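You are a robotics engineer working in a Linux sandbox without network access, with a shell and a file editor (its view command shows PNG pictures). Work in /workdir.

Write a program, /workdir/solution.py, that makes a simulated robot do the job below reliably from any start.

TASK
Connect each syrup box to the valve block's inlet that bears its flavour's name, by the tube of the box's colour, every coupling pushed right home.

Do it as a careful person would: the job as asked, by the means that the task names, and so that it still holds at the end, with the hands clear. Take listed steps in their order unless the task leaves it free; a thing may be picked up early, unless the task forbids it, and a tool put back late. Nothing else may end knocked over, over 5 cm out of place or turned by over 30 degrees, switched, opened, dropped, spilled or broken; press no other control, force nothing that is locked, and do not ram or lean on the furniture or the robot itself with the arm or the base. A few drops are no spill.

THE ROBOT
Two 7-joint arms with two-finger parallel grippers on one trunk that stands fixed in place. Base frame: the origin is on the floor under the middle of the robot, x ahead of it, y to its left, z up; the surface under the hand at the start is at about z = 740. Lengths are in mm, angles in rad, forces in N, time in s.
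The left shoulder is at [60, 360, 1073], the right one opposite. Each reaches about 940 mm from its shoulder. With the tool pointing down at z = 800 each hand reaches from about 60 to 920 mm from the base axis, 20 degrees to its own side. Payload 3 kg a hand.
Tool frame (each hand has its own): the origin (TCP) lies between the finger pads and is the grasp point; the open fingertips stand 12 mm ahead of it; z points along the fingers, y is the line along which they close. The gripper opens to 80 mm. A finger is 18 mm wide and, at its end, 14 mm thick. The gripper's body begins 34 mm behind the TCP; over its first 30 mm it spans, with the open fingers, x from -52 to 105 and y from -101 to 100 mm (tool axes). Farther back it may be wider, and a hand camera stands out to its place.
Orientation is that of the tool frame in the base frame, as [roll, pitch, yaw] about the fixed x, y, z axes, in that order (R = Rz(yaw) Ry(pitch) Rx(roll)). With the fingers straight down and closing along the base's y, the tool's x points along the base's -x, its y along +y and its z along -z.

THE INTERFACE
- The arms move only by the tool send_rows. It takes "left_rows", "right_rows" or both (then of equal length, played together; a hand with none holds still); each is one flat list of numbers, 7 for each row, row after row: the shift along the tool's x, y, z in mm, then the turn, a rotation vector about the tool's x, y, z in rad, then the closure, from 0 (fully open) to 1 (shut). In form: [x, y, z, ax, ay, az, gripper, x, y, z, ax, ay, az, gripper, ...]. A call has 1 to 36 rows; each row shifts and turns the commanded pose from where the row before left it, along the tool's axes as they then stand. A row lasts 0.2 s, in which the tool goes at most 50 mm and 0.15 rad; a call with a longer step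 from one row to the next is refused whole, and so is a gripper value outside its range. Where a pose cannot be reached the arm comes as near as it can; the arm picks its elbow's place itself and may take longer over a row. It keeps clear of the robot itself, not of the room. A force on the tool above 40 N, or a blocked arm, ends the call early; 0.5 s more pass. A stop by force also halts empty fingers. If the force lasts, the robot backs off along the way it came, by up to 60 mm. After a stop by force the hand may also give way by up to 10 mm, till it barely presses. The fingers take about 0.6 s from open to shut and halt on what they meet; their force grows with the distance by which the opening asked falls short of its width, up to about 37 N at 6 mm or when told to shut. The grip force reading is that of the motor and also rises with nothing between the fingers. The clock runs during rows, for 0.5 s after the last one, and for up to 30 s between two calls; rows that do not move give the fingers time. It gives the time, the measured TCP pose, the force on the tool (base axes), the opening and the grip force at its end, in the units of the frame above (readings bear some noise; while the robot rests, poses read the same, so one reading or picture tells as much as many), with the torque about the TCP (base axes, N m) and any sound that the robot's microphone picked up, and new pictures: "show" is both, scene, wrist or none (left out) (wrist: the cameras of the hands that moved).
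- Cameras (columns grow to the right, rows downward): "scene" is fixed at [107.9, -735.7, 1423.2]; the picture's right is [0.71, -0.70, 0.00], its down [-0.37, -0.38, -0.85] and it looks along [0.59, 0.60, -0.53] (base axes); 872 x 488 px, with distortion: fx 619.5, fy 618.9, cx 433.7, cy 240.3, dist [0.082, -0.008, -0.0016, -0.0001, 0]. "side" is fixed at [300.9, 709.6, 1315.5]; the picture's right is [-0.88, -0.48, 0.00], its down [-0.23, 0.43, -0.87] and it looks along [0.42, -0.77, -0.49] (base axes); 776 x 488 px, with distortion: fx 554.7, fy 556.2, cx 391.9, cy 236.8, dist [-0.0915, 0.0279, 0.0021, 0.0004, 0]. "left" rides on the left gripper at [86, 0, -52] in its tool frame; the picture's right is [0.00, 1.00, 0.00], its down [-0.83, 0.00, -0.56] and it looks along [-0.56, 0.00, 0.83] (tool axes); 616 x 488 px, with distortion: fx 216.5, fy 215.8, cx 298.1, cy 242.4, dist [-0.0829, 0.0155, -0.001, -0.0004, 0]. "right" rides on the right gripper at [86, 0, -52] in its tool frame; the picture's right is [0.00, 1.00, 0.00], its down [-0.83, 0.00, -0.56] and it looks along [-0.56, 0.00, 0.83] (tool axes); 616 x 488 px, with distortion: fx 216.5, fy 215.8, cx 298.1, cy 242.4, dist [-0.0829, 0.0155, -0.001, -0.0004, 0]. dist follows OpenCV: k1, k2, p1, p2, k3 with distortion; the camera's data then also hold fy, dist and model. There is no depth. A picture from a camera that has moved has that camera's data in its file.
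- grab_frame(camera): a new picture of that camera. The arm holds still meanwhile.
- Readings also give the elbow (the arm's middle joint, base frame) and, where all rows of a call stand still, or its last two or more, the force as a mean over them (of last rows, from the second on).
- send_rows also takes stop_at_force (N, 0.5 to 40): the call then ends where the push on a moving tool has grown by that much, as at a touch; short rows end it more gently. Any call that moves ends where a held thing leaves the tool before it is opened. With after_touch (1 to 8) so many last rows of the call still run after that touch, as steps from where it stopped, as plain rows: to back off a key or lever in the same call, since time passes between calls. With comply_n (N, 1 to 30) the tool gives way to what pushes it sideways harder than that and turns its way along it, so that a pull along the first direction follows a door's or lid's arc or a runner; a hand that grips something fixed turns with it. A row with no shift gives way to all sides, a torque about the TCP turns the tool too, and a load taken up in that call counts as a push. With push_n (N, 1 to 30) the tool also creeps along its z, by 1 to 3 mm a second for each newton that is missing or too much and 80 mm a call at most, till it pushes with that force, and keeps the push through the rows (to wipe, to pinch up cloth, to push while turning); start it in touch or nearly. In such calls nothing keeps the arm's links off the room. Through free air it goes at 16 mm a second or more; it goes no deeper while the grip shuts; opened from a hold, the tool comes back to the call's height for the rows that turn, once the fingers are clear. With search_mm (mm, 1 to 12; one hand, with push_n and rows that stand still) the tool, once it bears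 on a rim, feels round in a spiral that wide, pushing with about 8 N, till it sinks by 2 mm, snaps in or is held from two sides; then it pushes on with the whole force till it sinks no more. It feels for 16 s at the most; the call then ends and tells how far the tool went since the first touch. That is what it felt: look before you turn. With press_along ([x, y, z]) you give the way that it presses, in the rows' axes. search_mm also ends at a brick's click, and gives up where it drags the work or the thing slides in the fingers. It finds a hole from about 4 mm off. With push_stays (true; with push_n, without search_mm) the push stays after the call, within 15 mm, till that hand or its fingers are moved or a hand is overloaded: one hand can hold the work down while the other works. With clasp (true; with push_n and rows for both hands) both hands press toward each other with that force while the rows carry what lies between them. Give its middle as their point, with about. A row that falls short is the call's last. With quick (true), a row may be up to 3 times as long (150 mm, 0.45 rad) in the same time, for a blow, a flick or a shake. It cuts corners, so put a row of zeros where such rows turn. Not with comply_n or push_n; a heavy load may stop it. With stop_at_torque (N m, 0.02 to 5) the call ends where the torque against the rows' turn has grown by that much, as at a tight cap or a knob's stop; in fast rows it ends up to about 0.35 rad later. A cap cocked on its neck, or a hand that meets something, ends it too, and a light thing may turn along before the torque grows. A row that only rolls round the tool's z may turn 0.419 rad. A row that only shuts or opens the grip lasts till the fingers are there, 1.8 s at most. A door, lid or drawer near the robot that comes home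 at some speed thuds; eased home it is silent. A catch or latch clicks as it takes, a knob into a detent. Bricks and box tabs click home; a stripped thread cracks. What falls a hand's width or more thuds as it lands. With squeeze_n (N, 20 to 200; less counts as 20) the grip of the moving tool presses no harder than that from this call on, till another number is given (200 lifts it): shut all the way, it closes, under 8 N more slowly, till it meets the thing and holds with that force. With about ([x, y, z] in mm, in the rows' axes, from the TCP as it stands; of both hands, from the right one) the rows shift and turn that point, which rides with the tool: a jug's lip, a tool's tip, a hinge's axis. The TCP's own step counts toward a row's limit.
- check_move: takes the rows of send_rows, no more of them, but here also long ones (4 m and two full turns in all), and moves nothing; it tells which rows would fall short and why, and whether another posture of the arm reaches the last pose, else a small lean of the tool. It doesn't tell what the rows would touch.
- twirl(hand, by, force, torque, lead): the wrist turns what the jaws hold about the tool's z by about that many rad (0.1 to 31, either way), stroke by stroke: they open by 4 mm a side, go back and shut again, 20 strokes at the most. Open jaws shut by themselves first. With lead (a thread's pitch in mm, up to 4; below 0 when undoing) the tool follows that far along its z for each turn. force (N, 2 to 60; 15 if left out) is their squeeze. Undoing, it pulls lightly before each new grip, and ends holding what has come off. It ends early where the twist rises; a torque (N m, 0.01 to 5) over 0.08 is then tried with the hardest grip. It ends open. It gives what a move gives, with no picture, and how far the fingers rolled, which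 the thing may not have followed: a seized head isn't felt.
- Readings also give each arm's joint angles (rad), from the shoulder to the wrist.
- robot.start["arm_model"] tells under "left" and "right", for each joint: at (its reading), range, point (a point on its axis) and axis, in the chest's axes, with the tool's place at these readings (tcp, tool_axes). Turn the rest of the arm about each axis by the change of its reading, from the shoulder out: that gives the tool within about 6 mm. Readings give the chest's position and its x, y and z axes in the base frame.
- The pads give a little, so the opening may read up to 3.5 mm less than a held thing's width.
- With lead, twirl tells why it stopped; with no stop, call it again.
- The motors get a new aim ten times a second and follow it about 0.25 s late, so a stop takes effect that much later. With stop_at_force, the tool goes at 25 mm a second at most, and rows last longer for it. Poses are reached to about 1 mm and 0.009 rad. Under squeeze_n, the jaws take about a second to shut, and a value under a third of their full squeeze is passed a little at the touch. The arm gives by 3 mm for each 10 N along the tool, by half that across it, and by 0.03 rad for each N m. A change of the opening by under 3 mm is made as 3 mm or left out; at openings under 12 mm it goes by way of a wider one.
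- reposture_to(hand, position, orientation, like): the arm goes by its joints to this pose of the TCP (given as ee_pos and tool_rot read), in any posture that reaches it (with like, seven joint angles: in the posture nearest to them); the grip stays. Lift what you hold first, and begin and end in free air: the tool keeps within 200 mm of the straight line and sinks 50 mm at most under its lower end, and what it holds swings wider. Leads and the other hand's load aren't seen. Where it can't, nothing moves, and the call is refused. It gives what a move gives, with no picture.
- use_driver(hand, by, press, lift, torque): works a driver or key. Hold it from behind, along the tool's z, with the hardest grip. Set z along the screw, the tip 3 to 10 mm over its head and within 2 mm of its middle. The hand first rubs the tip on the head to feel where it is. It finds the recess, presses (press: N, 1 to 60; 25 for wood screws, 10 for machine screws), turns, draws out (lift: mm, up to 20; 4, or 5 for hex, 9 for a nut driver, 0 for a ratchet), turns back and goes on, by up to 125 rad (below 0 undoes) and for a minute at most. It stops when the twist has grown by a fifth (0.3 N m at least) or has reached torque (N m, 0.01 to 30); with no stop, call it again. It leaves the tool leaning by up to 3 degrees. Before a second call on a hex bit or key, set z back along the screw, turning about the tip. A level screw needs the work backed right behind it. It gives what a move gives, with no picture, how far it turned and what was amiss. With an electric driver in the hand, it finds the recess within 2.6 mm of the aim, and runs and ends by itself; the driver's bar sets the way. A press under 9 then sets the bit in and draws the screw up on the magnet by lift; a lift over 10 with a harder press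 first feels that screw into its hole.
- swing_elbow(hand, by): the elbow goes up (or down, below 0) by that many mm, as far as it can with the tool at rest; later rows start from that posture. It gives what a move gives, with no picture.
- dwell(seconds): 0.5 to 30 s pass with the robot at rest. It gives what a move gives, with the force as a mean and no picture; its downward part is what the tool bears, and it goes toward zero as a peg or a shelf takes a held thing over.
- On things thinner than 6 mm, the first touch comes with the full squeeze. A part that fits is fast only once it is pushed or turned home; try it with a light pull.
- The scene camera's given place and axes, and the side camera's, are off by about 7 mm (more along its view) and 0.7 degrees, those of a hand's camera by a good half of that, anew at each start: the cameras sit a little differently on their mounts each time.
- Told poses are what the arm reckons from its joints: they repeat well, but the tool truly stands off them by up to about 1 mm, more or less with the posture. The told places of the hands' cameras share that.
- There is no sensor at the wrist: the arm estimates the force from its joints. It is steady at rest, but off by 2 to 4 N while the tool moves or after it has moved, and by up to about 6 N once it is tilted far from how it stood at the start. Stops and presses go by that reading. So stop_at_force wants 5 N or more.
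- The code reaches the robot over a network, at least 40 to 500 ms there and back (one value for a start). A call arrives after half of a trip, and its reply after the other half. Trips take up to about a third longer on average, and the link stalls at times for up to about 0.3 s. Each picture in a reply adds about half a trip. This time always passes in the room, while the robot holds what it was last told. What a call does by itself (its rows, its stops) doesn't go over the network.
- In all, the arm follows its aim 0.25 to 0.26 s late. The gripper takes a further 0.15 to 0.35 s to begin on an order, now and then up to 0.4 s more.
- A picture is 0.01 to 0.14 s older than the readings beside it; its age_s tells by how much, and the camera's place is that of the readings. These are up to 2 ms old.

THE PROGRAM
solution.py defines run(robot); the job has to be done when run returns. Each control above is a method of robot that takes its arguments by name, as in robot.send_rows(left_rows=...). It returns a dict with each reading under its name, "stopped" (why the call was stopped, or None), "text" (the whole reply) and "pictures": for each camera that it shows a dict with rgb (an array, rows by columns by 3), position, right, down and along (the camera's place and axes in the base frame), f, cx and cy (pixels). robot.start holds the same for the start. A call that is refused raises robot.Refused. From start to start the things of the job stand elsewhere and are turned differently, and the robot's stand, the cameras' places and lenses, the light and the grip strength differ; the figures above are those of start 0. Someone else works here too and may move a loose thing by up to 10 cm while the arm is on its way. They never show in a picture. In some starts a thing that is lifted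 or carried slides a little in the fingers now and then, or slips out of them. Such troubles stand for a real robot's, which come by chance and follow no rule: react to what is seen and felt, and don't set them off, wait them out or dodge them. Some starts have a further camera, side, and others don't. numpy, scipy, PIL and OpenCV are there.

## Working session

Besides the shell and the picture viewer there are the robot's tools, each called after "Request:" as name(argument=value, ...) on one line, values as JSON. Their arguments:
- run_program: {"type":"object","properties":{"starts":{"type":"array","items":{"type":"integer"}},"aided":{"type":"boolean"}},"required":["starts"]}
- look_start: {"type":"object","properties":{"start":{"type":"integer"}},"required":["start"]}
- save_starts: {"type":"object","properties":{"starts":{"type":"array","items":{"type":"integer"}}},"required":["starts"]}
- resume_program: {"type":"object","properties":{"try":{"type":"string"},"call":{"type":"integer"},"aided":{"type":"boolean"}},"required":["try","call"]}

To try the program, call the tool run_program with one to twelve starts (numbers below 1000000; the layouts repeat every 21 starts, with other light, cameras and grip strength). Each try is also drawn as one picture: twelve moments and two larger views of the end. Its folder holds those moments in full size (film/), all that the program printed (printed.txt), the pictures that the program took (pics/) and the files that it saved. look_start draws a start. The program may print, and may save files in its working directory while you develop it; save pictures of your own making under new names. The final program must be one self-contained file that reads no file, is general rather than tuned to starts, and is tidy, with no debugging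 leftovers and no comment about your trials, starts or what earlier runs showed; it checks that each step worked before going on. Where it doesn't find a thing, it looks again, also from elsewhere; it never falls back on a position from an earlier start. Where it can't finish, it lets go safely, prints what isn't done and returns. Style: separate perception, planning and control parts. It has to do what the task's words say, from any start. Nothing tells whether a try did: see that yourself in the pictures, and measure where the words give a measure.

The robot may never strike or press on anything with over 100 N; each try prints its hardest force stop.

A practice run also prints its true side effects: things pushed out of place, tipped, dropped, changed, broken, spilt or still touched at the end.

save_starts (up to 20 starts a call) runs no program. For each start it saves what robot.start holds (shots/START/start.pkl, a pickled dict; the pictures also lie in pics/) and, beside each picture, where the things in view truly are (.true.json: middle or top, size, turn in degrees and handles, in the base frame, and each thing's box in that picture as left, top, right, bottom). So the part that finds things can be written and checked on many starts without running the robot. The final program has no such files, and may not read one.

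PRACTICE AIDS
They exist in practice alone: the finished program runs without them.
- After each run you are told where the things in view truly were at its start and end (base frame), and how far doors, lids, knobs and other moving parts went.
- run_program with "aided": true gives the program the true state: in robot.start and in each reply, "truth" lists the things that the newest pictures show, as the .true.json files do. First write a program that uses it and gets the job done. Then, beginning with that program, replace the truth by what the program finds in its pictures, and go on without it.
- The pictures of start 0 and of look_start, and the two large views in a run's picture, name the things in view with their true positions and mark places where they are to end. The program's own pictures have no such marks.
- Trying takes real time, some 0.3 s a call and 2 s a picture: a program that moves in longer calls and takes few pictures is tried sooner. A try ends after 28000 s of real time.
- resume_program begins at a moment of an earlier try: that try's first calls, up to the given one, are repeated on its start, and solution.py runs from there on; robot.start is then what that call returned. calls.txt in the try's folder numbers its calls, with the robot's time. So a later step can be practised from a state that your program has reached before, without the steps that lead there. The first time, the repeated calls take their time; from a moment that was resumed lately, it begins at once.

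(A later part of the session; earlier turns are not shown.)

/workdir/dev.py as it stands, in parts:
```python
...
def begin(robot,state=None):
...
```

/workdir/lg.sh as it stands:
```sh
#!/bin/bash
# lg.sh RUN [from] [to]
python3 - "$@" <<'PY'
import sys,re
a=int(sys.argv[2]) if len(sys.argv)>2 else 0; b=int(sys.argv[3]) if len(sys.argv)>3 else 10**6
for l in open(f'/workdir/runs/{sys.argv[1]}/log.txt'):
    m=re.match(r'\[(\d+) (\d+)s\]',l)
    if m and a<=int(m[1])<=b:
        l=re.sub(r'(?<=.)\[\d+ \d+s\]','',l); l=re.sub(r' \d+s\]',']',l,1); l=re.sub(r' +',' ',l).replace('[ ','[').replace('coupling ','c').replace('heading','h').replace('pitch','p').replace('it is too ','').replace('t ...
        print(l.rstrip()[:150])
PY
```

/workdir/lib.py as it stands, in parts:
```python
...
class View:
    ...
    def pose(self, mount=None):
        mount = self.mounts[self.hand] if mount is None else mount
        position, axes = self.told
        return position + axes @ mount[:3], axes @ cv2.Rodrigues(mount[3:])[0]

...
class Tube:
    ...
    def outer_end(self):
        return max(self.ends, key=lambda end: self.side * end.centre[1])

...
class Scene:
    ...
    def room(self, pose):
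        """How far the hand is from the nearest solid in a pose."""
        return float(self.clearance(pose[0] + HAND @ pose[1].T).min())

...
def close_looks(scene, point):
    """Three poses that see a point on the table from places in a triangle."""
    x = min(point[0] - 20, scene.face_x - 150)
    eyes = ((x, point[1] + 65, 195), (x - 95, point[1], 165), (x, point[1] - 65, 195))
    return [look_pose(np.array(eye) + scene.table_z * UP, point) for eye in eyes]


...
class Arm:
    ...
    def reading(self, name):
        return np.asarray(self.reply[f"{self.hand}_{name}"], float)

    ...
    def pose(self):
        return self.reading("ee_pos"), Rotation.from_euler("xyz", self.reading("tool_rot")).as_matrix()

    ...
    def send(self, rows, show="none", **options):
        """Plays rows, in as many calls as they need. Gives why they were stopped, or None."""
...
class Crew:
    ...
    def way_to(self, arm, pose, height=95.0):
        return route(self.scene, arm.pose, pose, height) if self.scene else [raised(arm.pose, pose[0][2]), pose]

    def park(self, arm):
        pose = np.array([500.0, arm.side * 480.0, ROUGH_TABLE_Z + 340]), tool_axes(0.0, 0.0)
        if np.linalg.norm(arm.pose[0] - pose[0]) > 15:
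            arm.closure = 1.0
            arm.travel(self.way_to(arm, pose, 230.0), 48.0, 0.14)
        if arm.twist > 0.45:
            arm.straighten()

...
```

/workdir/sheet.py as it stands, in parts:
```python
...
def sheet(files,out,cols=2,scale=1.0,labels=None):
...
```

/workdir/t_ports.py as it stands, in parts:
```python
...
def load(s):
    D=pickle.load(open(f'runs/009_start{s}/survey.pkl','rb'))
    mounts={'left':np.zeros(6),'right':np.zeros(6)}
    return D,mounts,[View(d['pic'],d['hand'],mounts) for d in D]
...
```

```bash
cd /workdir; cat src/e_tubes.py; ls runs | tail -8; ./lg.sh 020_start18
```

```text
# ---------------------------------------------------------------------------------------------
# Perception: tubes and couplings
# ---------------------------------------------------------------------------------------------

PLAN_STEP = 1.5


@dataclass(eq=False)
class Coupling:
    colour: int                 # the index of the box whose colour it has
    centre: np.ndarray          # the middle of its body
    heading: float              # the way its nose points
    pitch: float = 0.0
    misfit: float = 0.0

    @property
    def axis(self):
        return np.cos(self.pitch) * level(self.heading) + np.sin(self.pitch) * UP

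    def at(self, ahead):
        """Points on the axis, so far ahead of the body's middle."""
        return self.centre + np.multiply.outer(ahead, self.axis)


def median_colour(colour, window):
    real, imaginary = (cv2.medianBlur(np.clip(part * 100 + 128.5, 0, 255).astype(np.uint8), int(window) | 1)
                       for part in (colour.real, colour.imag))
    return real / 100 - 1.28 + 1j * (imaginary / 100 - 1.28)


def tint(view, palette, table_z):
    """Gives the view a channel for each colour: how fully a pixel has it, against its surroundings."""
    colour = chroma(cv2.GaussianBlur(view.rgb, (0, 0), 0.7))
    scale = view.focal[0] / max(view.pose()[0][2] - table_z, 110.0)
    ground = median_colour(colour, 120 * scale)
    ground = median_colour(np.where(np.abs(colour - ground) > 0.3, ground, colour), 45 * scale)
    share = (colour - ground)[..., None] / palette
    off_hue = np.abs(np.angle(share))
    own = (off_hue == off_hue.min(-1, keepdims=True)) & (off_hue < 0.7)
    view.tints = []
    for amount in np.moveaxis((share.real * own).astype(np.float32), -1, 0):
        peak = np.maximum(cv2.dilate(amount, np.ones((7, 7))), 0.75)
        filled = cv2.morphologyEx(amount, cv2.MORPH_CLOSE, cv2.getStructuringElement(cv2.MORPH_ELLIPSE, (7, 7)))
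        view.tints.append(np.clip((filled / peak - 0.22) / 0.52, 0, 1))
    return view


def occupied(views, points, colours, strict):
    """Which points hold a tube of one of the colours, by all views that see them.

    Unless strict, a view that shows another tube there counts as blocked, not as a denial.
    """
    seen = np.array([view.sees(points) for view in views])
    tints = np.array([[view.sample(points, channel) > 0.4 for channel in view.tints] for view in views])
    shown = tints[:, colours] & seen[:, None]
    denied = ~(tints[:, colours] if strict else tints.any(1, keepdims=True)) & seen[:, None]
    return (shown.any(0) & ~denied.any(0)).any(0) & (seen.sum(0) > 1)


def tube_spots(views, colour, grid):
    """Short pieces of a tube that lie low over a level grid of points, each with its middle and heading."""
    points = grid[:, :, None] + np.arange(-12.0, 33.0, 3.0)[:, None] * UP
    seen = np.array([view.sees(points) for view in views])
    shown = np.array([view.sample(points, view.tints[colour]) for view in views])
    weight = np.where(seen, shown, 1.0).min(0) ** 2 * (seen.sum(0) > 2)
    points, weight = points[weight > 0.2], weight[weight > 0.2]
    spots = []
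    for seed in points[np.argsort(-weight)][::5]:
        if all(np.linalg.norm((seed - spot.centre)[:2]) > 12 for spot in spots):
            near = weight * (np.linalg.norm((points - seed)[:, :2], axis=1) < 13)
            middle = near @ points / near.sum()
            spread, axes = np.linalg.eigh((near * (points - middle)[:, :2].T) @ (points - middle)[:, :2] / near.sum())
            middle[2] = max(middle[2], grid[0, 0, 2])
            spots.append(Coupling(colour, middle, heading_of(axes[:, 1]), misfit=float(spread[0] / (spread[1] + 1e-9) + (near.sum() < 40))))
    return [spot for spot in spots if spot.misfit < 0.2 and spot.centre[2] < grid[0, 0, 2] + 21]


def coupling_answer(plan, heading):
    """How much each place of a colour's plan view looks like a coupling with that heading."""
    x, y = np.meshgrid(*[np.arange(-39.0, 40.0, PLAN_STEP)] * 2, indexing="ij")
    ahead, left = x * np.cos(heading) + y * np.sin(heading), y * np.cos(heading) - x * np.sin(heading)

    def mean(back, front, low, high):
        zone = (ahead > back) & (ahead < front) & (left > low) & (left < high)
        return cv2.filter2D(plan, -1, (zone / zone.sum()).astype(np.float32), borderType=cv2.BORDER_CONSTANT)

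    body = np.minimum(mean(-13, 13, 4.0, 7.5), mean(-13, 13, -7.5, -4.0))
    flanks = mean(-22, 22, 12, 16) + mean(-22, 22, -16, -12)
    return 0.85 * body + 0.15 * mean(-38, -17, -2.5, 2.5) - 0.4 * flanks - 0.35 * mean(22, 38, -4, 4)


def spot_couplings(views, colour, grid, clear):
    """Rough couplings of a colour on a level grid of points, the likeliest first."""
    seen = np.array([view.sees(grid) for view in views])
    values = np.array([view.sample(grid, view.tints[colour]) for view in views])
    plan = ((values * seen).sum(0) / np.maximum(seen.sum(0), 2) * clear).astype(np.float32)
    headings = rad(np.arange(-180, 180, 15))
    answers = np.array([coupling_answer(plan, heading) for heading in headings])
    best = answers.max(0)
    peaks = np.argwhere((best == ndimage.maximum_filter(best, 25)) & (best > 0.45))
    peaks = sorted(peaks, key=lambda peak: -best[tuple(peak)])[:4]
    return [Coupling(colour, grid[i, j], headings[answers[:, i, j].argmax()]) for i, j in peaks]


COLOURED_PARTS = ((-BODY / 2, BODY / 2, BODY_RADIUS), (-BODY / 2 - RELIEF, 0.0, RELIEF_RADIUS),
                  (-BODY / 2 - RELIEF - 25, 0.0, TUBE_RADIUS))


def outline_distance(view, coupling, pixels, parts=COLOURED_PARTS):
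    """How far pixels lie outside round parts (back, front, radius) of a coupling in a view."""
    axis, side = coupling.axis, across(coupling.heading)
    angles = np.arange(16) * np.pi / 8
    spokes = np.cos(angles)[:, None] * side + np.sin(angles)[:, None] * np.cross(axis, side)
    ends = view.project(coupling.at(np.array([-10.0, 10.0])))
    turns = heading_of(ends[1] - ends[0]) + angles
    normals = np.array([np.cos(turns), np.sin(turns)])
    along, nearest = pixels @ normals, np.inf
    for back, front, radius in parts:
        rims = coupling.at(np.array([back, front]))[:, None] + radius * spokes
        nearest = np.minimum(nearest, (along - (view.project(rims).reshape(-1, 2) @ normals).max(0)).max(1))
    return nearest


def coupling_patch(view, coupling):
    """The pixels round a coupling that nothing else covers, and how fully they have its colour."""
    scale = view.focal[0] / ((coupling.centre - view.pose()[0]) @ view.pose()[1][:, 2])
    middle, reach, stride = view.project(coupling.at(-4.0)), int(45 * scale), max(int(scale / 1.2), 1)
    height, width = view.rgb.shape[:2]
    u, v = np.meshgrid(*[np.arange(max(int(m) - reach, 0), min(int(m) + reach, size), stride)
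                         for m, size in zip(middle, (width, height))])
    pixels = np.column_stack([u.ravel(), v.ravel()])
    pixels = pixels[outline_distance(view, coupling, pixels, COLOURED_PARTS[:2]) < 3 + 3 * scale]
    if (view.pose()[0] - coupling.at(BODY / 2)) @ coupling.axis > 0.25 * view.distance(coupling.centre):
        front = ((BODY / 2, BODY / 2 + NOSE, BODY_RADIUS + 1),)
        pixels = pixels[outline_distance(view, coupling, pixels, front) > -1.5 * scale]
    tints = np.array([channel[pixels[:, 1], pixels[:, 0]] for channel in view.tints])
    free = np.delete(tints, coupling.colour, 0).max(0) < 0.3
    return pixels[free].astype(float), tints[coupling.colour][free]


def fit_coupling(views, guess):
    """The pose in which a coupling's outline fits all views; None if there is none."""
    coupling = guess
    for _ in range(3):
        corners = coupling.at(np.array([-26.0, 0.0, 20.0]))[:, None] + np.outer([-10, 10], across(coupling.heading))
        patches = [(view, *coupling_patch(view, coupling)) for view in views if view.sees(corners).all()]
        patches = [patch for patch in patches if len(patch[1]) > 100]
        if len(patches) < 2:
            return None

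        def misses(x):
            trial = Coupling(guess.colour, x[:3], x[3], x[4])
            parts = [0.5 - 0.5 * np.tanh((outline_distance(view, trial, pixels) - x[5]) / 1.3) - values
                     for view, pixels, values in patches]
            return np.concatenate(parts + [[x[4] / 0.1, x[5] / 1.0]])

        start = np.array([*coupling.centre, coupling.heading, coupling.pitch, 0.0])
        fit = least_squares(misses, start, x_scale=[1, 1, 1, 0.05, 0.05, 0.5], max_nfev=12, xtol=1e-5, ftol=1e-4)
        moved = np.linalg.norm(fit.x[:3] - coupling.centre)
        coupling = Coupling(guess.colour, fit.x[:3], wrap(fit.x[3]), fit.x[4], float(np.sqrt(np.mean(fit.fun ** 2))))
        if moved < 1.0:
            break
    return coupling
016_start0
017_start0
018_start0
019_start0
020_start0
020_start16
020_start18
020_start4
[24] saved
[24] [795.8 -150.3 792.4] (np.float64(545.7634291521075), np.float64(486.3765475315404), np.float64(-710.8531730255952)) [2, 2, 2, 2, 2]
[24] == tube 2
[29] c1 at [646.6 37.1 748.5], h 92 p 0: None
[30] -> [648 142] False by [-90 0]
[34] grip [-0 -0.2 -1.3] [-1.3 1.4 3.7] 28.2
[43] c1 at [648.4 141.9 748.5], h 89 p 0: None
[46] c0 at [750.5 195.1 748.5], h 87 p 0: near the row
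[46] saved
[49] c2 at [771.9 40 748.5], h 86 p 0: near the row
[50] -> [672 40] True by [-90 26]
[54] grip [0.5 -0.7 -0.6] [0.5 1.1 2.6] 28.2
[64] c2 at [671.6 39.9 748.5], h 104 p 0: None
[71] grip [0.3 -0.5 -0.6] [-0.5 1.3 -0.4] 15.0
[74] port off by [1.4 0.8 0 ]
[85] roll 0 found 11.1 off [0 -0.5 0.4] 11.6/-12 12.9/-18 16.9/-13! 15.7/9
[89] saved
[94] c2 at [756.9 -432.9 751.8], h -69 p -8: near the row
[95] -> [660 -448] False by [90 26]
[100] grip [0.8 0.6 -0.2] [-1.7 0.9 3.8] 28.2
[109] c2 at [664.5 -446.9 748.5], h -95 p 0: no room fingers
[110] -> [660 -447] False by [90 0]
[114] grip [-0.1 0.5 -1.1] [0.4 0.2 3.9] 28.2
[123] c2 at [656.7 -444 751.1], h -90 p 3: no room camera
[124] -> [642 -399] True by [90 0]
[130] grip [0.8 -0.4 -1.6] [-0.1 -0.5 2.5] 28.2
[140] c2 at [640.3 -400.5 748.5], h -95 p 0: no room camera
[141] -> [642 -356] True by [90 0]
[147] grip [-0 -0.5 -1.4] [0.1 -0.3 1.7] 28.2
[157] c2 at [641.1 -356.8 748.5], h -90 p 0: no room camera
[158] -> [642 -417] False by [90 0]
[164] grip [0.9 -0.2 -0.7] [0.8 1.1 5.3] 28.2
[173] c2 at [640.9 -417.8 750.6], h -90 p 2: no room camera
[174] -> [642 -358] True by [90 0]
[180] grip [0.8 0 -1.1] [1.3 0.8 3.6] 28.2
[190] c2 at [639.7 -359.6 748.5], h -80 p 0: no room camera
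[191] -> [648 -315] True by [90 0]
[195] grip [0.4 0.3 -1.1] [-1 1.1 3.1] 28.2
[202] MISHAP the ccould not be freed
[217] share 1 [795 140 792] 0.1111111111111111 False
[217] == tube 2
[221] c2 at [645.8 -320.9 748.5], h -69 p 0: no room camera
[222] -> [648 -396] False by [90 0]
[226] grip [0.8 0.1 -0.9] [-0.3 -0.2 3.8] 28.2
[235] c2 at [652.1 -395.7 748.5], h -82 p 0: no room camera
[236] -> [642 -351] False by [90 0]
[239] grip [0.8 0.7 -1.2] [1.1 1.3 1.7] 28.2
[248] c2 at [643 -356.1 748.5], h -69 p 0: no room camera
[249] -> [648 -431] False by [90 0]
[253] grip [1.1 -0.7 -1 ] [0.3 0.6 2.9] 28.2
[262] c2 at [645.5 -430.9 748.5], h -90 p 0: no room camera
[263] -> [648 -386] False by [90 0]
[266] grip [0.6 -0.2 -1 ] [0.2 0 3.9] 28.2
[275] c2 at [657.4 -383.7 751.2], h -70 p -9: None
[282] grip [-0 0 0.6] [-1.8 0.6 2.1] 15.3
[285] port off by [0.1 0.4 0 ]
[296] roll 0 found 10.7 off [-0 1.3 3.8] 12.1/-21 13.3/-25 17.6/-22! 16.9/9
[300] saved
[300] == tube 3
[304] c1 at [642 142.5 748.5], h 84 p 0: None
[309] c4 at [601.7 -428 748.5], h -84 p 0: no room camera
[310] -> [630 -473] False by [90 0]
[313] grip [-0 -0.1 -1.1] [-1.4 -1.8 1.8] 28.2
[322] c4 at [630.8 -473.8 748.5], h -81 p 0: None
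[322] saved
[326] c3 at [721.1 -435.8 748.5], h -80 p 0: near the row
[327] -> [678 -451] False by [90 0]
[330] grip [-0.2 0.5 -1.1] [0.7 1.1 2 ] 28.2
[339] c3 at [679.2 -452.2 748.5], h -92 p 0: None
[345] grip [0.2 -0.6 -0.5] [-2.2 0 1.3] 14.7
[357] port off by [0.3 0.6 0 ]
[369] roll 0 found 9.8 off [-0 0.4 0.6] 10.0/-16 11.0/-19 12.1/-24 16.8/-16! 16.1/8
[373] saved
[376] c3 at [616.2 -528.2 748.5], h -76 p 0: no room fingers
[377] -> [630 -528] False by [90 0]
[383] grip [0.9 0.3 -1.1] [0.6 -1.5 4.1] 28.2
[392] c3 at [631.8 -527.8 748.5], h -75 p 0: None
[398] grip [0.3 0.5 0 ] [-1.6 -1.9 -0.2] 15.6
[401] port off by [2.3 1.3 0 ]
[402] port off by [2.3 1.3 0 ]
[413] roll 0 found 12.0 off [-0 0.7 -0.9] 12.8/-12 13.8/-17 17.8/-10! 17.6/8
[417] saved
[417] == tube 1
[420] c4 at [652.7 -467.5 748.5], h -66 p 0: None
[424] c0 at [772.2 191 750.6], h 47 p 3: near the row
[427] c0 at [771.9 190.8 750.6], h 47 p 2: near the row
[428] hauling it to [672 251] from [656.7 46.3 746.1] [55 0 14]
[431] grip [0.1 0.5 -0.6] [-2.2 -1.2 0.3] 5.4
[440] c0 at [707.7 251.9 748.5], h 84 p 0: near the row
[440] saved
[443] c1 at [637.6 137.1 748.5], h 78 p 0: None
[447] grip [0.3 0.4 -0.4] [0.4 -1.8 0.7] 15.0
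[459] port off by [1.2 -1.1 0 ]
[470] roll 14 found 10.1 off [-0 0.4 0.3] 10.7/-13 14.9/-11! 13.3/8
[474] saved
[477] c1 at [636.2 280.3 748.5], h 77 p 0: None
[482] grip [-0 0.7 0.1] [-1.5 -1.6 0.2] 15.0
[485] port off by [-0.5 0.4 0 ]
[495] roll 0 found 10.6 off [0 0.2 0.3] 11.1/-10 15.5/-8! 14.5/10
[499] saved
[499] == tube 4
[502] c0 at [706.9 254 748.5], h 83 p 0: near the row
[502] saved
[506] c4 at [652.2 -466.8 748.5], h -67 p 0: None
[512] grip [0.6 0.4 -0.2] [-1.7 0.2 1.2] 15.0
[524] port off by [-0.2 -0.8 0 ]
[535] roll 0 found 10.6 off [-0 0.7 0.1] 11.1/-12 12.4/-18 16.4/-13! 15.6/9
[539] saved
[542] c4 at [693.7 -610.8 748.5], h -56 p 0: None
[546] grip [-0.3 0 0.7] [-0.5 -0.6 0 ] 15.6
[549] port off by [-0.2 0.5 0 ]
[559] roll 0 found 11.2 off [0 0.6 -0.2] 11.5/-11 12.7/-18 13.7/-22 20.6/-13! 18.7/9
[563] saved
[563] == tube 0
[563] saved
[568] c0 at [706.5 253.6 748.5], h 83 p 0: near the row
[569] -> [678 284] False by [-90 0]
[572] grip [0.6 -0 -0.7] [0.6 0.1 4.3] 28.2
[581] c0 at [679.9 282.8 748.5], h 87 p 0: None
[586] grip [-0.2 0.7 -0.8] [-1.4 -2.6 -0.5] 15.0
[598] port off by [1 -1.6 0 ]
[608] roll 0 found 10.1 off [0 -0.5 0.4] 10.5/-10 15.0/-7! 14.2/10
[612] saved
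[615] c0 at [625.5 357.6 748.5], h 72 p 0: None
[620] grip [0.1 0.9 0.1] [-0.2 -2.3 1 ] 15.3
[626] port off by [0.7 0.3 0 ]
[637] roll 0 found 10.2 off [0 0.2 -0.5] 10.7/-12 12.3/-17 15.9/-13! 15.5/7
[641] saved<stdin>:6: DeprecationWarning: 'count' is passed as positional argument
```

```bash
cd /workdir; sed -i "s/l=re.sub(r' \\\\d+s\\\\]',']',l,1)/l=re.sub(r' \\\\d+s\\\\]',']',l,count=1)/" lg.sh; ./lg.sh 020_start4; ls runs/020_start4 runs/020_start4/film; sed -n 185,200p runs/020_start4/calls.txt | cut -c1-250
```

```text
[62] saved
[62] [795.1 50 792.9] (np.float64(543.0932775203872), np.float64(682.6222127352627), np.float64(-509.65021842641465)) [2, 2, 2, 2, 2]
[62] == tube 3
[67] c2 at [769.7 258.9 749 ], h 87 p 0: near the row
[71] c4 at [575.8 -186.8 749 ], h -98 p 0: None
[72] -> [621 -262] False by [90 0]
[78] grip [0.6 -0.4 -1.5] [-1.5 -4.3 3.8] 28.0
[87] c4 at [617.9 -260.9 749 ], h -88 p 0: None
[87] saved
[90] c3 at [721.8 -307.5 749 ], h -85 p 0: near the row
[91] -> [669 -293] False by [90 0]
[94] grip [0.2 -0.3 -1.4] [-1.1 -0.4 2.6] 28.0
[103] c3 at [668.4 -291.9 749 ], h -95 p 0: None
[110] grip [-0.4 -0.2 -0.1] [0.9 -3.4 1.5] 14.6
[113] port off by [-0.5 0.4 0 ]
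[124] roll 0 found 12.1 off [0 0.5 0.4] 12.5/-12 13.6/-18 17.8/-12! 17.5/7
[128] saved
[132] c3 at [710.5 233 749 ], h 57 p 0: near the row
[133] -> [621 248] False by [-90 10]
[136] grip [0.5 0.6 -0.9] [0.4 1.6 3.4] 28.0
[145] c3 at [622.1 253.5 749 ], h 78 p 0: None
[152] grip [-0.5 0.1 -0.5] [1.5 1.4 0.6] 15.6
[155] port off by [0.2 -0.1 0 ]
[163] roll 0 found 11.5 off [0 -0.5 -0.1] 12.2/-14 12.7/-18 17.1/-14! 16.2/7
[167] saved
[167] == tube 2
[170] c1 at [589.4 312.1 749 ], h 84 p 0: None
[171] -> [603 342] False by [-90 0]
[177] grip [-0.6 0.3 -1.9] [0.2 1.3 1.7] 28.0
[186] c1 at [604.5 341.4 749 ], h 88 p 0: None
[190] c4 at [619 -261.2 749 ], h -90 p 0: None
[192] MISHAP the left arm was stopped: stopped in row 8 (left hand): the force on the tool passed its limit at 40 N (the readings are from after the s
runs/020_start4:
calls.txt
film
film.png
log.txt
pics
printed.txt
solution.py
state128.pkl
state167.pkl
state62.pkl
state87.pkl

runs/020_start4/film:
00_0s.png
01_26s.png
02_51s.png
03_68s.png
04_100s.png
05_130s.png
06_171s.png
07_246s.png
08_311s.png
09_365s.png
10_456s.png
11_541s.png
185 512.3 s send_rows
186 514.3 s send_rows
187 521.7 s send_rows
188 524.4 s send_rows
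189 526.3 s send_rows
190 528.5 s send_rows
191 536.5 s send_rows
192 539.0 s send_rows
193 540.6 s send_rows
```

```bash
cd /workdir; ls runs/020_start18/*.png runs/020_start18/film; ls runs/020_start4/pics | tail -8
```

```text
runs/020_start18/film.png

runs/020_start18/film:
00_0s.png
01_49s.png
02_124s.png
03_207s.png
04_327s.png
05_506s.png
06_818s.png
07_954s.png
08_1186s.png
09_1362s.png
10_1548s.png
11_1737s.png
229_right.json
229_right.png
230_right.json
230_right.png
232_left.json
232_left.png
233_left.json
233_left.png
```

View /workdir/runs/020_start4/film/11_541s.png

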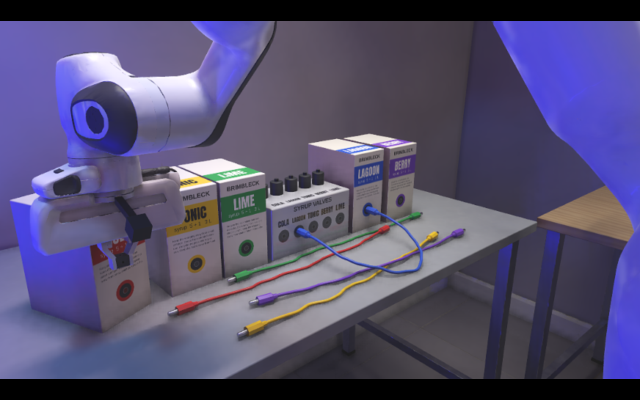

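```bash
cd /workdir; cat runs/020_start4/printed.txt | cut -c1-400 | tail -30; tail -4 runs/020_start4/log.txt | cut -c1-600
```

```text
   STOP 192 stopped in row 8 (left hand): the force on the tool passed its limit at 40 N (the readings are from after the stop); the commanded pose is now the measured one
[192] MISHAP the left arm was stopped: stopped in row 8 (left hand): the force on the tool passed its limit at 40 N (the readings are from after the stop); the commanded pose is now the measured one
   STOP 193 stopped in row 3 (left hand): the force on the tool passed its limit at 40 N (the readings are from after the stop); the commanded pose is now the measured one
Traceback (most recent call last):
  File "solution.py", line 8, in run
    job.work()
    ~~~~~~~~^^
  File "/workdir/lib.py", line 1444, in work
    self.scan()
    ~~~~~~~~~^^
  File "/workdir/lib.py", line 1122, in scan
    views.append(self.look(arm, look_pose(eye, [self.scene.face_x - 150, y, self.scene.table_z])))
                 ~~~~~~~~~^^^^^^^^^^^^^^^^^^^^^^^^^^^^^^^^^^^^^^^^^^^^^^^^^^^^^^^^^^^^^^^^^^^^^^^
  File "/workdir/lib.py", line 1092, in look
    return tint(arm.look(self.way_to(arm, pose)), self.scene.palette, self.scene.table_z)
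                ~~~~~~~~^^^^^^^^^^^^^^^^^^^^^^^^
  File "/workdir/lib.py", line 1061, in look
    self.travel(way, step, 0.14, rest=1, show="wrist")
    ~~~~~~~~~~~^^^^^^^^^^^^^^^^^^^^^^^^^^^^^^^^^^^^^^^
  File "/workdir/lib.py", line 1006, in travel
    raise Mishap(f"the {self.hand} arm was stopped: {stopped}")
lib.Mishap: the left arm was stopped: stopped in row 3 (left hand): the force on the tool passed its limit at 40 N (the readings are from after the stop); the commanded pose is now the measured one
[177 496s]    grip [-0.6  0.3 -1.9] [0.2 1.3 1.7] [178 498s] 28.0
[186 514s]   coupling 1 at [604.5 341.4 749. ], heading 88 pitch 0: None
[190 528s]   coupling 4 at [ 619.  -261.2  749. ], heading -90 pitch 0: None
[192 539s] MISHAP the left arm was stopped: stopped in row 8 (left hand): the force on the tool passed its limit at 40 N (the readings are from after the stop); the commanded pose is now the measured one
```

```bash
cd /workdir; cat > solution.py <<'E'
import sys; sys.path.insert(0,'/workdir')
from dev import *
def run(robot):
    spy,job,save=begin(robot,'/workdir/runs/020_start4/state167.pkl')
    for a in job.arms.values(): print(a.hand,a.pose[0],a.reading('tool_rot'),a.reading('joint angles').round(2).tolist(),a.reading('elbow'),a.force)
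    arm=job.arms[1]
    t=job.scene.tubes[0]; print(t.outer_end)
    job.park(job.arms[-1])
    poses=close_looks(job.scene,t.outer_end.centre)
    poses = poses if arm.pose[0][1] > t.outer_end.centre[1] else poses[::-1]
    way=job.way_to(arm,poses[0])
    for p in way: print(p[0],Rotation.from_matrix(p[1]).as_euler('xyz'),job.scene.room(p))
    rows=arm.rows(way,45.,0.14)
    for r in rows:
        s=arm.send([r]); print(arm.pose[0],arm.reading('joint angles').round(2).tolist(),arm.reading('elbow'),arm.force,s)
        if s: break
    spy.grab_frame(camera='scene');spy.grab_frame(camera='left')
E
python3 - <<'E'
import json,glob
for f in sorted(glob.glob('/workdir/runs/020_start4/pics/*.json'),key=lambda f:int(f.split('/')[-1].split('_')[0]))[-3:]:
    print(f,open(f).read()[:300])
E
```

```text
/workdir/runs/020_start4/pics/230_right.json {"position": [597.1, -195.8, 936.7], "right": [0.0027, 1.0, -0.0034], "down": [0.9119, -0.0011, 0.4105], "along": [0.4105, -0.0042, -0.9119], "f": 216.5, "cx": 298.1, "cy": 242.4, "fy": 215.8, "dist": [-0.0829, 0.0155, -0.001, -0.0004, 0], "model": "radial", "age_s": 0.046}
/workdir/runs/020_start4/pics/232_left.json {"position": [631.8, 461.7, 941.6], "right": [-0.0071, 1.0, -0.0043], "down": [0.8692, 0.0084, 0.4943], "along": [0.4943, -0.0003, -0.8692], "f": 216.5, "cx": 298.1, "cy": 242.4, "fy": 215.8, "dist": [-0.0829, 0.0155, -0.001, -0.0004, 0], "model": "radial", "age_s": 0.023}
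/workdir/runs/020_start4/pics/233_left.json {"position": [627.2, 499.6, 944.8], "right": [0.0109, 0.9999, 0.0081], "down": [0.8767, -0.0135, 0.4808], "along": [0.4808, 0.0018, -0.8769], "f": 216.5, "cx": 298.1, "cy": 242.4, "fy": 215.8, "dist": [-0.0829, 0.0155, -0.001, -0.0004, 0], "model": "radial", "age_s": 0.049}
```

Request:
resume_program(try="020_start4", call=190, aided=true)

```text
start 4: the program ran to its end; ended at 543 s after 10 calls; force stops 0; side effects: w cola is still touched; picture: runs/021_start4/film.png
truly, at the start (base frame, mm): red tube middle [732.0, 126.0, 744.0]; red coupling middle [734.0, 400.0, 748.0], turned 98.0 degrees; red coupling middle [751.0, -147.0, 748.0], turned 58.0 degrees; yellow tube middle [605.0, 45.0, 744.0]; yellow coupling middle [591.0, 316.0, 748.0], turned -1.0 degrees; yellow coupling middle [662.0, -222.0, 748.0], turned 155.0 degrees; green tube middle [767.0, -11.0, 744.0]; green coupling middle [771.0, 263.0, 748.0], turned 76.0 degrees; green coupling middle [762.0, -285.0, 748.0], turned 16.0 degrees; blue tube middle [706.0, -38.0, 744.0]; blue coupling middle [692.0, 236.0, 748.0], turned 58.0 degrees; blue coupling middle [723.0, -311.0, 748.0], turned 67.0 degrees; purple tube middle [626.0, 79.0, 746.0]; purple coupling middle [680.0, 348.0, 748.0], turned 18.0 degrees; purple coupling middle [575.0, -190.0, 748.0], turned -139.0 degrees; lagoon syrup box middle [880.0, -130.0, 840.0], turned -90.0 degrees
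truly, at the end (base frame, mm): red tube middle [732.0, 126.0, 744.0]; red coupling middle [734.0, 400.0, 748.0], turned 94.0 degrees; red coupling middle [751.0, -147.0, 748.0], turned 61.0 degrees; yellow tube middle [613.0, 72.0, 744.0]; yellow coupling middle [604.0, 345.0, 748.0], turned 9.0 degrees; yellow coupling middle [646.0, -200.0, 749.0], turned -172.0 degrees; green tube middle [767.0, -11.0, 744.0]; green coupling middle [771.0, 263.0, 748.0], turned 76.0 degrees; green coupling middle [762.0, -285.0, 748.0], turned 16.0 degrees; blue tube middle [649.0, -23.0, 768.0]; blue coupling middle [783.0, 92.0, 792.0], turned -90.0 degrees; blue coupling middle [784.0, -130.0, 792.0], turned -89.0 degrees; purple tube middle [629.0, 8.0, 746.0]; purple coupling middle [667.0, 279.0, 749.0], turned 169.0 degrees; purple coupling middle [619.0, -265.0, 749.0], turned 0.0 degrees; cola syrup box middle [864.0, 494.0, 840.0], turned -59.0 degrees
left [ 500.5  479.6 1080.1] [3.1 0.  3.1] [-0.17, -0.28, -0.09, 2.35, -0.03, 1.07, -0.24] [  49.9  366.  1399.1] [ 0.5  0.7 -0.1]
right [ 673.6 -196.4  870. ] [-3.1 -0.2  3.1] [0.32, 0.6, -0.08, 1.72, 0.1, 1.0, 0.19] [ 295.  -288.9 1289.1] [ 1.9 -2.5  1.3]
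Coupling(colour=0, centre=array([733.5, 396.3, 749. ]), heading=np.float64(1.5532846365890585), pitch=0.0, misfit=0.09498605651291603)
[ 500.5  479.6 1080.1] [3.1 0.  3.1] 279.7728618964672
[ 500.5  479.6 1080.1] [3.1 0.  3.1] 279.7728618964672
[720.6 461.3 878. ] [ 3.1 -0.1  3.1] -8.776099456785815
[720.6 461.3 878. ] [ 3.1 -0.1  3.1] -8.776099456785815
[720.6 461.3 878. ] [ 3.1 -0.1  3.1] -8.776099456785815
[ 532.   476.7 1050.9] [-0.16, -0.16, -0.08, 2.3, -0.02, 1.01, -0.23] [  90.9  372.  1398.1] [ 1.   1.1 -0.6] None
[ 563.6  474.2 1021.9] [-0.15, -0.03, -0.08, 2.23, -0.01, 0.96, -0.22] [ 131.9  376.9 1391. ] [1.2 0.8 0.1] None
[594.5 471.8 994.5] [-0.14, 0.1, -0.07, 2.14, -0.0, 0.93, -0.2] [ 172.1  381.  1379.1] [0.7 0.1 1. ] None
[626.2 469.2 964.5] [-0.13, 0.23, -0.06, 2.05, 0.0, 0.9, -0.2] [ 210.1  384.9 1362. ] [0.  0.6 1.3] None
[656.9 467.1 936.9] [-0.13, 0.35, -0.05, 1.94, 0.01, 0.89, -0.18] [ 245.   387.8 1341.1] [0.7 2.5 0.3] None
[689.2 463.7 907.8] [-0.12, 0.49, -0.05, 1.81, 0.01, 0.9, -0.17] [ 278.8  389.9 1314. ] [-0.8  1.7 -0.3] None
[718.7 460.6 877.6] [-0.11, 0.62, -0.04, 1.68, 0.02, 0.91, -0.16] [ 308.   392.1 1282. ] [-10.6  -0.1   1.9] None
```

```bash
cd /workdir; ./lg.sh 020_start0 200; ls runs/020_start0/film
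```

```text
[207] c3 at [668.2 -491.4 749 ], h -87 p 0: None
[211] grip [0.1 0.5 -0.4] [-1.6 -2 -1.1] 14.8
[223] port off by [0.2 0.1 0 ]
[231] roll 0 found 9.5 off [-0 -0 0.9] 10.2/-13 10.9/-18 15.3/-14! 14.2/7
[235] saved
[238] c3 at [621.7 -472.7 749 ], h -73 p 0: None
[242] grip [0.1 -0.6 0.4] [-0.8 0.2 -0.4] 14.4
[245] port off by [-0.2 2.1 0 ]
[256] roll 0 found 9.3 off [0 0.7 3.1] 10.2/-10 11.1/-16 15.2/-12! 15.0/8
[260] saved
[260] == tube 1
[263] c4 at [628.2 -398.3 749 ], h -90 p 0: no room camera
[267] c0 at [719 278.8 749 ], h 94 p 0: near the row
[268] -> [677 309] False by [-90 0]
[273] grip [0.2 -0.6 -1.8] [-1.9 -3.3 0.3] 28.1
[282] c0 at [675.4 309.9 749 ], h 94 p 0: None
[282] saved
[285] c1 at [598 204.9 749 ], h 90 p 0: None
[289] grip [0.2 0.2 0.1] [0.5 -3.7 -0.5] 14.8
[301] port off by [1 -0.2 0 ]
[311] roll 0 found 12.5 off [-0 -1.2 0.1] 13.1/-14 17.4/-11! 15.9/8
[315] saved
[318] c1 at [621 317.8 749 ], h 73 p 0: None
[322] grip [0.2 0.1 -0 ] [0.4 -1.6 1 ] 14.8
[325] port off by [0.3 0.2 0 ]
[336] roll 0 found 11.6 off [0 -0.2 -0.5] 12.3/-14 13.5/-19 17.6/-13! 16.4/7
[340] saved
[340] == tube 4
[343] c0 at [675.2 309.4 749 ], h 94 p 0: no room fingers
[343] saved
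[350] c4 at [631.1 -257.6 749 ], h -98 p 0: no room fingers
[351] -> [629 -423] False by [90 0]
[354] grip [0.3 0.3 -1.6] [-1.1 -0.5 -0.8] 28.1
[357] the tube caught [633 -350 821] [3.3 2.2 -2.9]
[359] the tube caught [623 -369 829] [3.9 5.9 -3 ]
[361] the tube caught [604 -368 854] [4.3 9 -3.8]
[363] the tube caught [620 -376 862] [2.7 9.5 -3.6]
[364] MISHAP the tube slipped out of the fingers
00_0s.png
01_39s.png
02_85s.png
03_126s.png
04_196s.png
05_274s.png
06_341s.png
07_481s.png
08_618s.png
09_778s.png
10_831s.png
11_934s.png
```

```bash
cd /workdir; ./lg.sh 020_start16 0 300; ls runs/020_start16/film
```

```text
[24] saved
[24] [795.8 -50 793.1] (np.float64(543.8010991599419), np.float64(588.3576778972141), np.float64(-610.35335158866)) [2, 2, 2, 2, 2]
[24] == tube 2
[29] c1 at [617.3 170.1 749.1], h 88 p 0: None
[30] -> [628 245] False by [-90 0]
[36] grip [-0.1 0.5 -1.2] [-0.1 0.1 0.1] 28.1
[45] c1 at [628.7 246.2 749.1], h 88 p 0: None
[49] c4 at [538.9 -241.5 749.4], h -116 p -1: None
[50] -> [622 -347] False by [90 0]
[53] grip [0.2 -0.4 -1.6] [0.7 0 -1.5] 28.1
[62] c4 at [624 -346.7 749.1], h -85 p 0: no room fingers
[62] saved
[66] c2 at [754.1 164 751.6], h 90 p 1: near the row
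[67] -> [586 164] False by [-90 20]
[70] grip [0.6 -0.2 -1.3] [0.1 0.2 1.1] 28.1
[79] c2 at [581.5 163.6 749.1], h 105 p 0: None
[83] grip [0.5 0.3 -0.1] [-0.4 -2.4 -1.3] 14.9
[86] port off by [0.3 -0.3 0 ]
[100] roll 0 found 9.9 off [0 -0.2 -1.6] 9.9/-12 10.1/-23 12.1/-22 14.1/-24 21.2/-8 23.3/-11 21.1/3
[101] MISHAP the cdid not take in the port
[120] == tube 2
[120] MISHAP no loose end of the tube is in sight
[132] == tube 2
[132] MISHAP no loose end of the tube is in sight
[144] == tube 2
[144] MISHAP no loose end of the tube is in sight
[158] == tube 3
[162] c1 at [628.5 245.6 749.1], h 87 p 0: None
[166] c4 at [623.3 -346.2 749.1], h -86 p 0: no room fingers
[166] saved
[169] c3 at [692.2 -411.8 749.1], h -79 p 0: near the row
[170] -> [676 -412] False by [90 0]
[173] grip [0.3 0.1 -1.4] [1.5 -0.7 -0.8] 28.1
[182] c3 at [677 -410.8 749.1], h -87 p 0: None
[187] grip [-0.8 -0.3 0 ] [0.1 1 -1.9] 14.9
[199] port off by [0.5 0.4 0 ]
[210] roll 0 found 9.5 off [-0 -0.3 -0.5] 9.9/-10 11.0/-16 15.1/-10! 14.9/9
[214] saved
[217] c3 at [616.5 -429.9 749.1], h -72 p 0: None
[221] grip [0.2 0 0.1] [1.5 -0.2 -1.8] 15.2
[224] port off by [0 0.1 0 ]
[235] roll 0 found 9.7 off [0 0.2 0.2] 10.2/-12 11.6/-15 15.6/-11! 15.3/6
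[239] saved
[239] == tube 1
[242] c4 at [623.3 -346.1 749.1], h -86 p 0: no room fingers
[246] c0 at [753.9 368.6 749.1], h 86 p 0: near the row
[246] saved
[249] c1 at [628.6 246.2 749.1], h 88 p 0: None
[256] grip [-1.2 -0.1 -1 ] [1.1 -2.8 -0.8] 14.9
[268] port off by [0.1 -0.1 0 ]
[280] roll 0 found 9.4 off [-0 -0.8 -1.5] 9.5/-12 9.8/-22 10.8/-28 11.7/-31 8.9/2
[281] MISHAP the cdid not take in the port
[300] == tube 1
[300] MISHAP no loose end of the tube is in sight
00_0s.png
01_49s.png
02_105s.png
03_170s.png
04_275s.png
05_408s.png
06_600s.png
07_733s.png
08_930s.png
09_1093s.png
10_1250s.png
11_1397s.png
```

```bash
cd /workdir; cat sheet.py; python3 - <<'E'
from sheet import sheet
import glob,os
D='runs/020_start0'
fs=sorted(glob.glob(D+'/pics/*.png'),key=lambda f:int(os.path.basename(f).split('_')[0]))
print([os.path.basename(f) for f in fs[-12:]])
sheet(fs[-5:]+[D+'/film/11_934s.png'],'view/a.jpg',3,0.8,[os.path.basename(f) for f in fs[-5:]]+['end'])
E
```

```text
import cv2,sys,numpy as np
def sheet(files,out,cols=2,scale=1.0,labels=None):
    ims=[]
    for i,f in enumerate(files):
        im=cv2.imread(f) if isinstance(f,str) else f
        im=cv2.resize(im,None,fx=scale,fy=scale,interpolation=cv2.INTER_AREA if scale<1 else cv2.INTER_CUBIC)
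        cv2.putText(im,(labels[i] if labels else (f if isinstance(f,str) else '')),(4,14),0,0.5,(0,255,255),1)
        ims.append(im)
    h=max(i.shape[0] for i in ims);w=max(i.shape[1] for i in ims)
    rows=(len(ims)+cols-1)//cols
    S=np.zeros((rows*h,cols*w,3),np.uint8)
    for k,im in enumerate(ims):
        S[k//cols*h:k//cols*h+im.shape[0],k%cols*w:k%cols*w+im.shape[1]]=im
    cv2.imwrite(out,S)
if __name__=='__main__':
    sheet(sys.argv[4:],sys.argv[1],int(sys.argv[2]),float(sys.argv[3]))
['372_left.png', '374_left.png', '388_left.png', '389_left.png', '390_left.png', '393_right.png', '394_right.png', '395_right.png', '396_right.png', '397_right.png', '398_right.png', '400_right.png']
```

View /workdir/view/a.jpg

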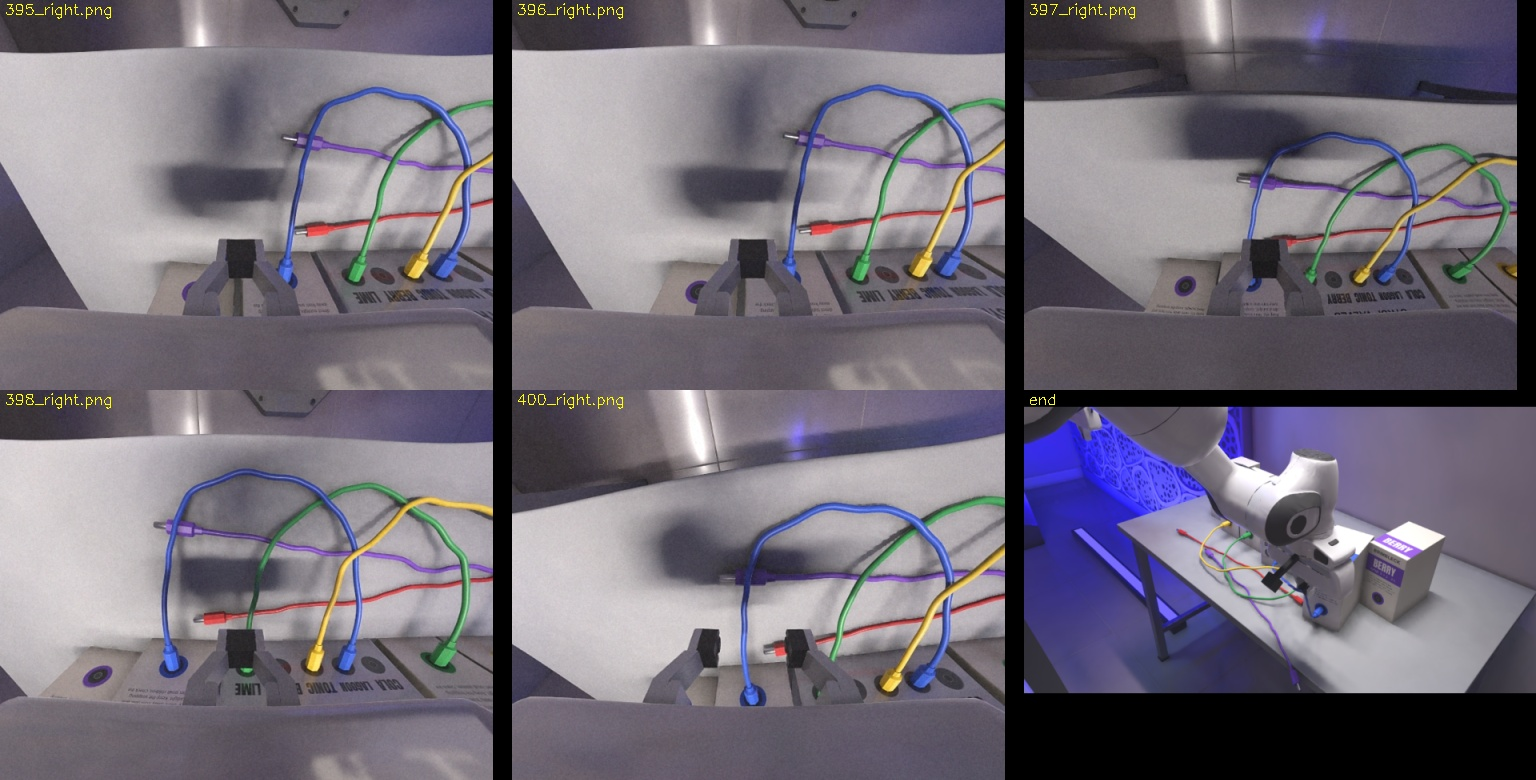

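```bash
cd /workdir; python3 - <<'E'
from sheet import sheet
import glob,os,json
D='runs/020_start16'
fs=sorted(glob.glob(D+'/pics/*.json'),key=lambda f:int(os.path.basename(f).split('_')[0]))
sel=[]
for f in fs:
    j=json.load(open(f))
    if j['position'][2]<830 and j['position'][0]>600: sel.append(f[:-4]+'png'); print(f,j['position'])
import cv2
ims=[cv2.imread(f)[130:400,170:430] for f in sel]
sheet(ims,'view/a.jpg',3,2.0,[os.path.basename(f) for f in sel])
E
```

```text
runs/020_start16/pics/106_left.json [610.2, 54.7, 829.1]
runs/020_start16/pics/114_left.json [622.1, 131.3, 808.3]
runs/020_start16/pics/224_right.json [670.5, -298.3, 829.6]
runs/020_start16/pics/242_right.json [623.5, -8.6, 807.4]
runs/020_start16/pics/268_right.json [622.7, -229.7, 807.8]
runs/020_start16/pics/315_left.json [622.7, -49.2, 807.4]
runs/020_start16/pics/434_right.json [622.7, -92.4, 807.9]
runs/020_start16/pics/460_right.json [621.3, -334.2, 807.7]
runs/020_start16/pics/509_left.json [621.7, 34.6, 808.7]
runs/020_start16/pics/534_left.json [622.8, 349.3, 809.1]
```

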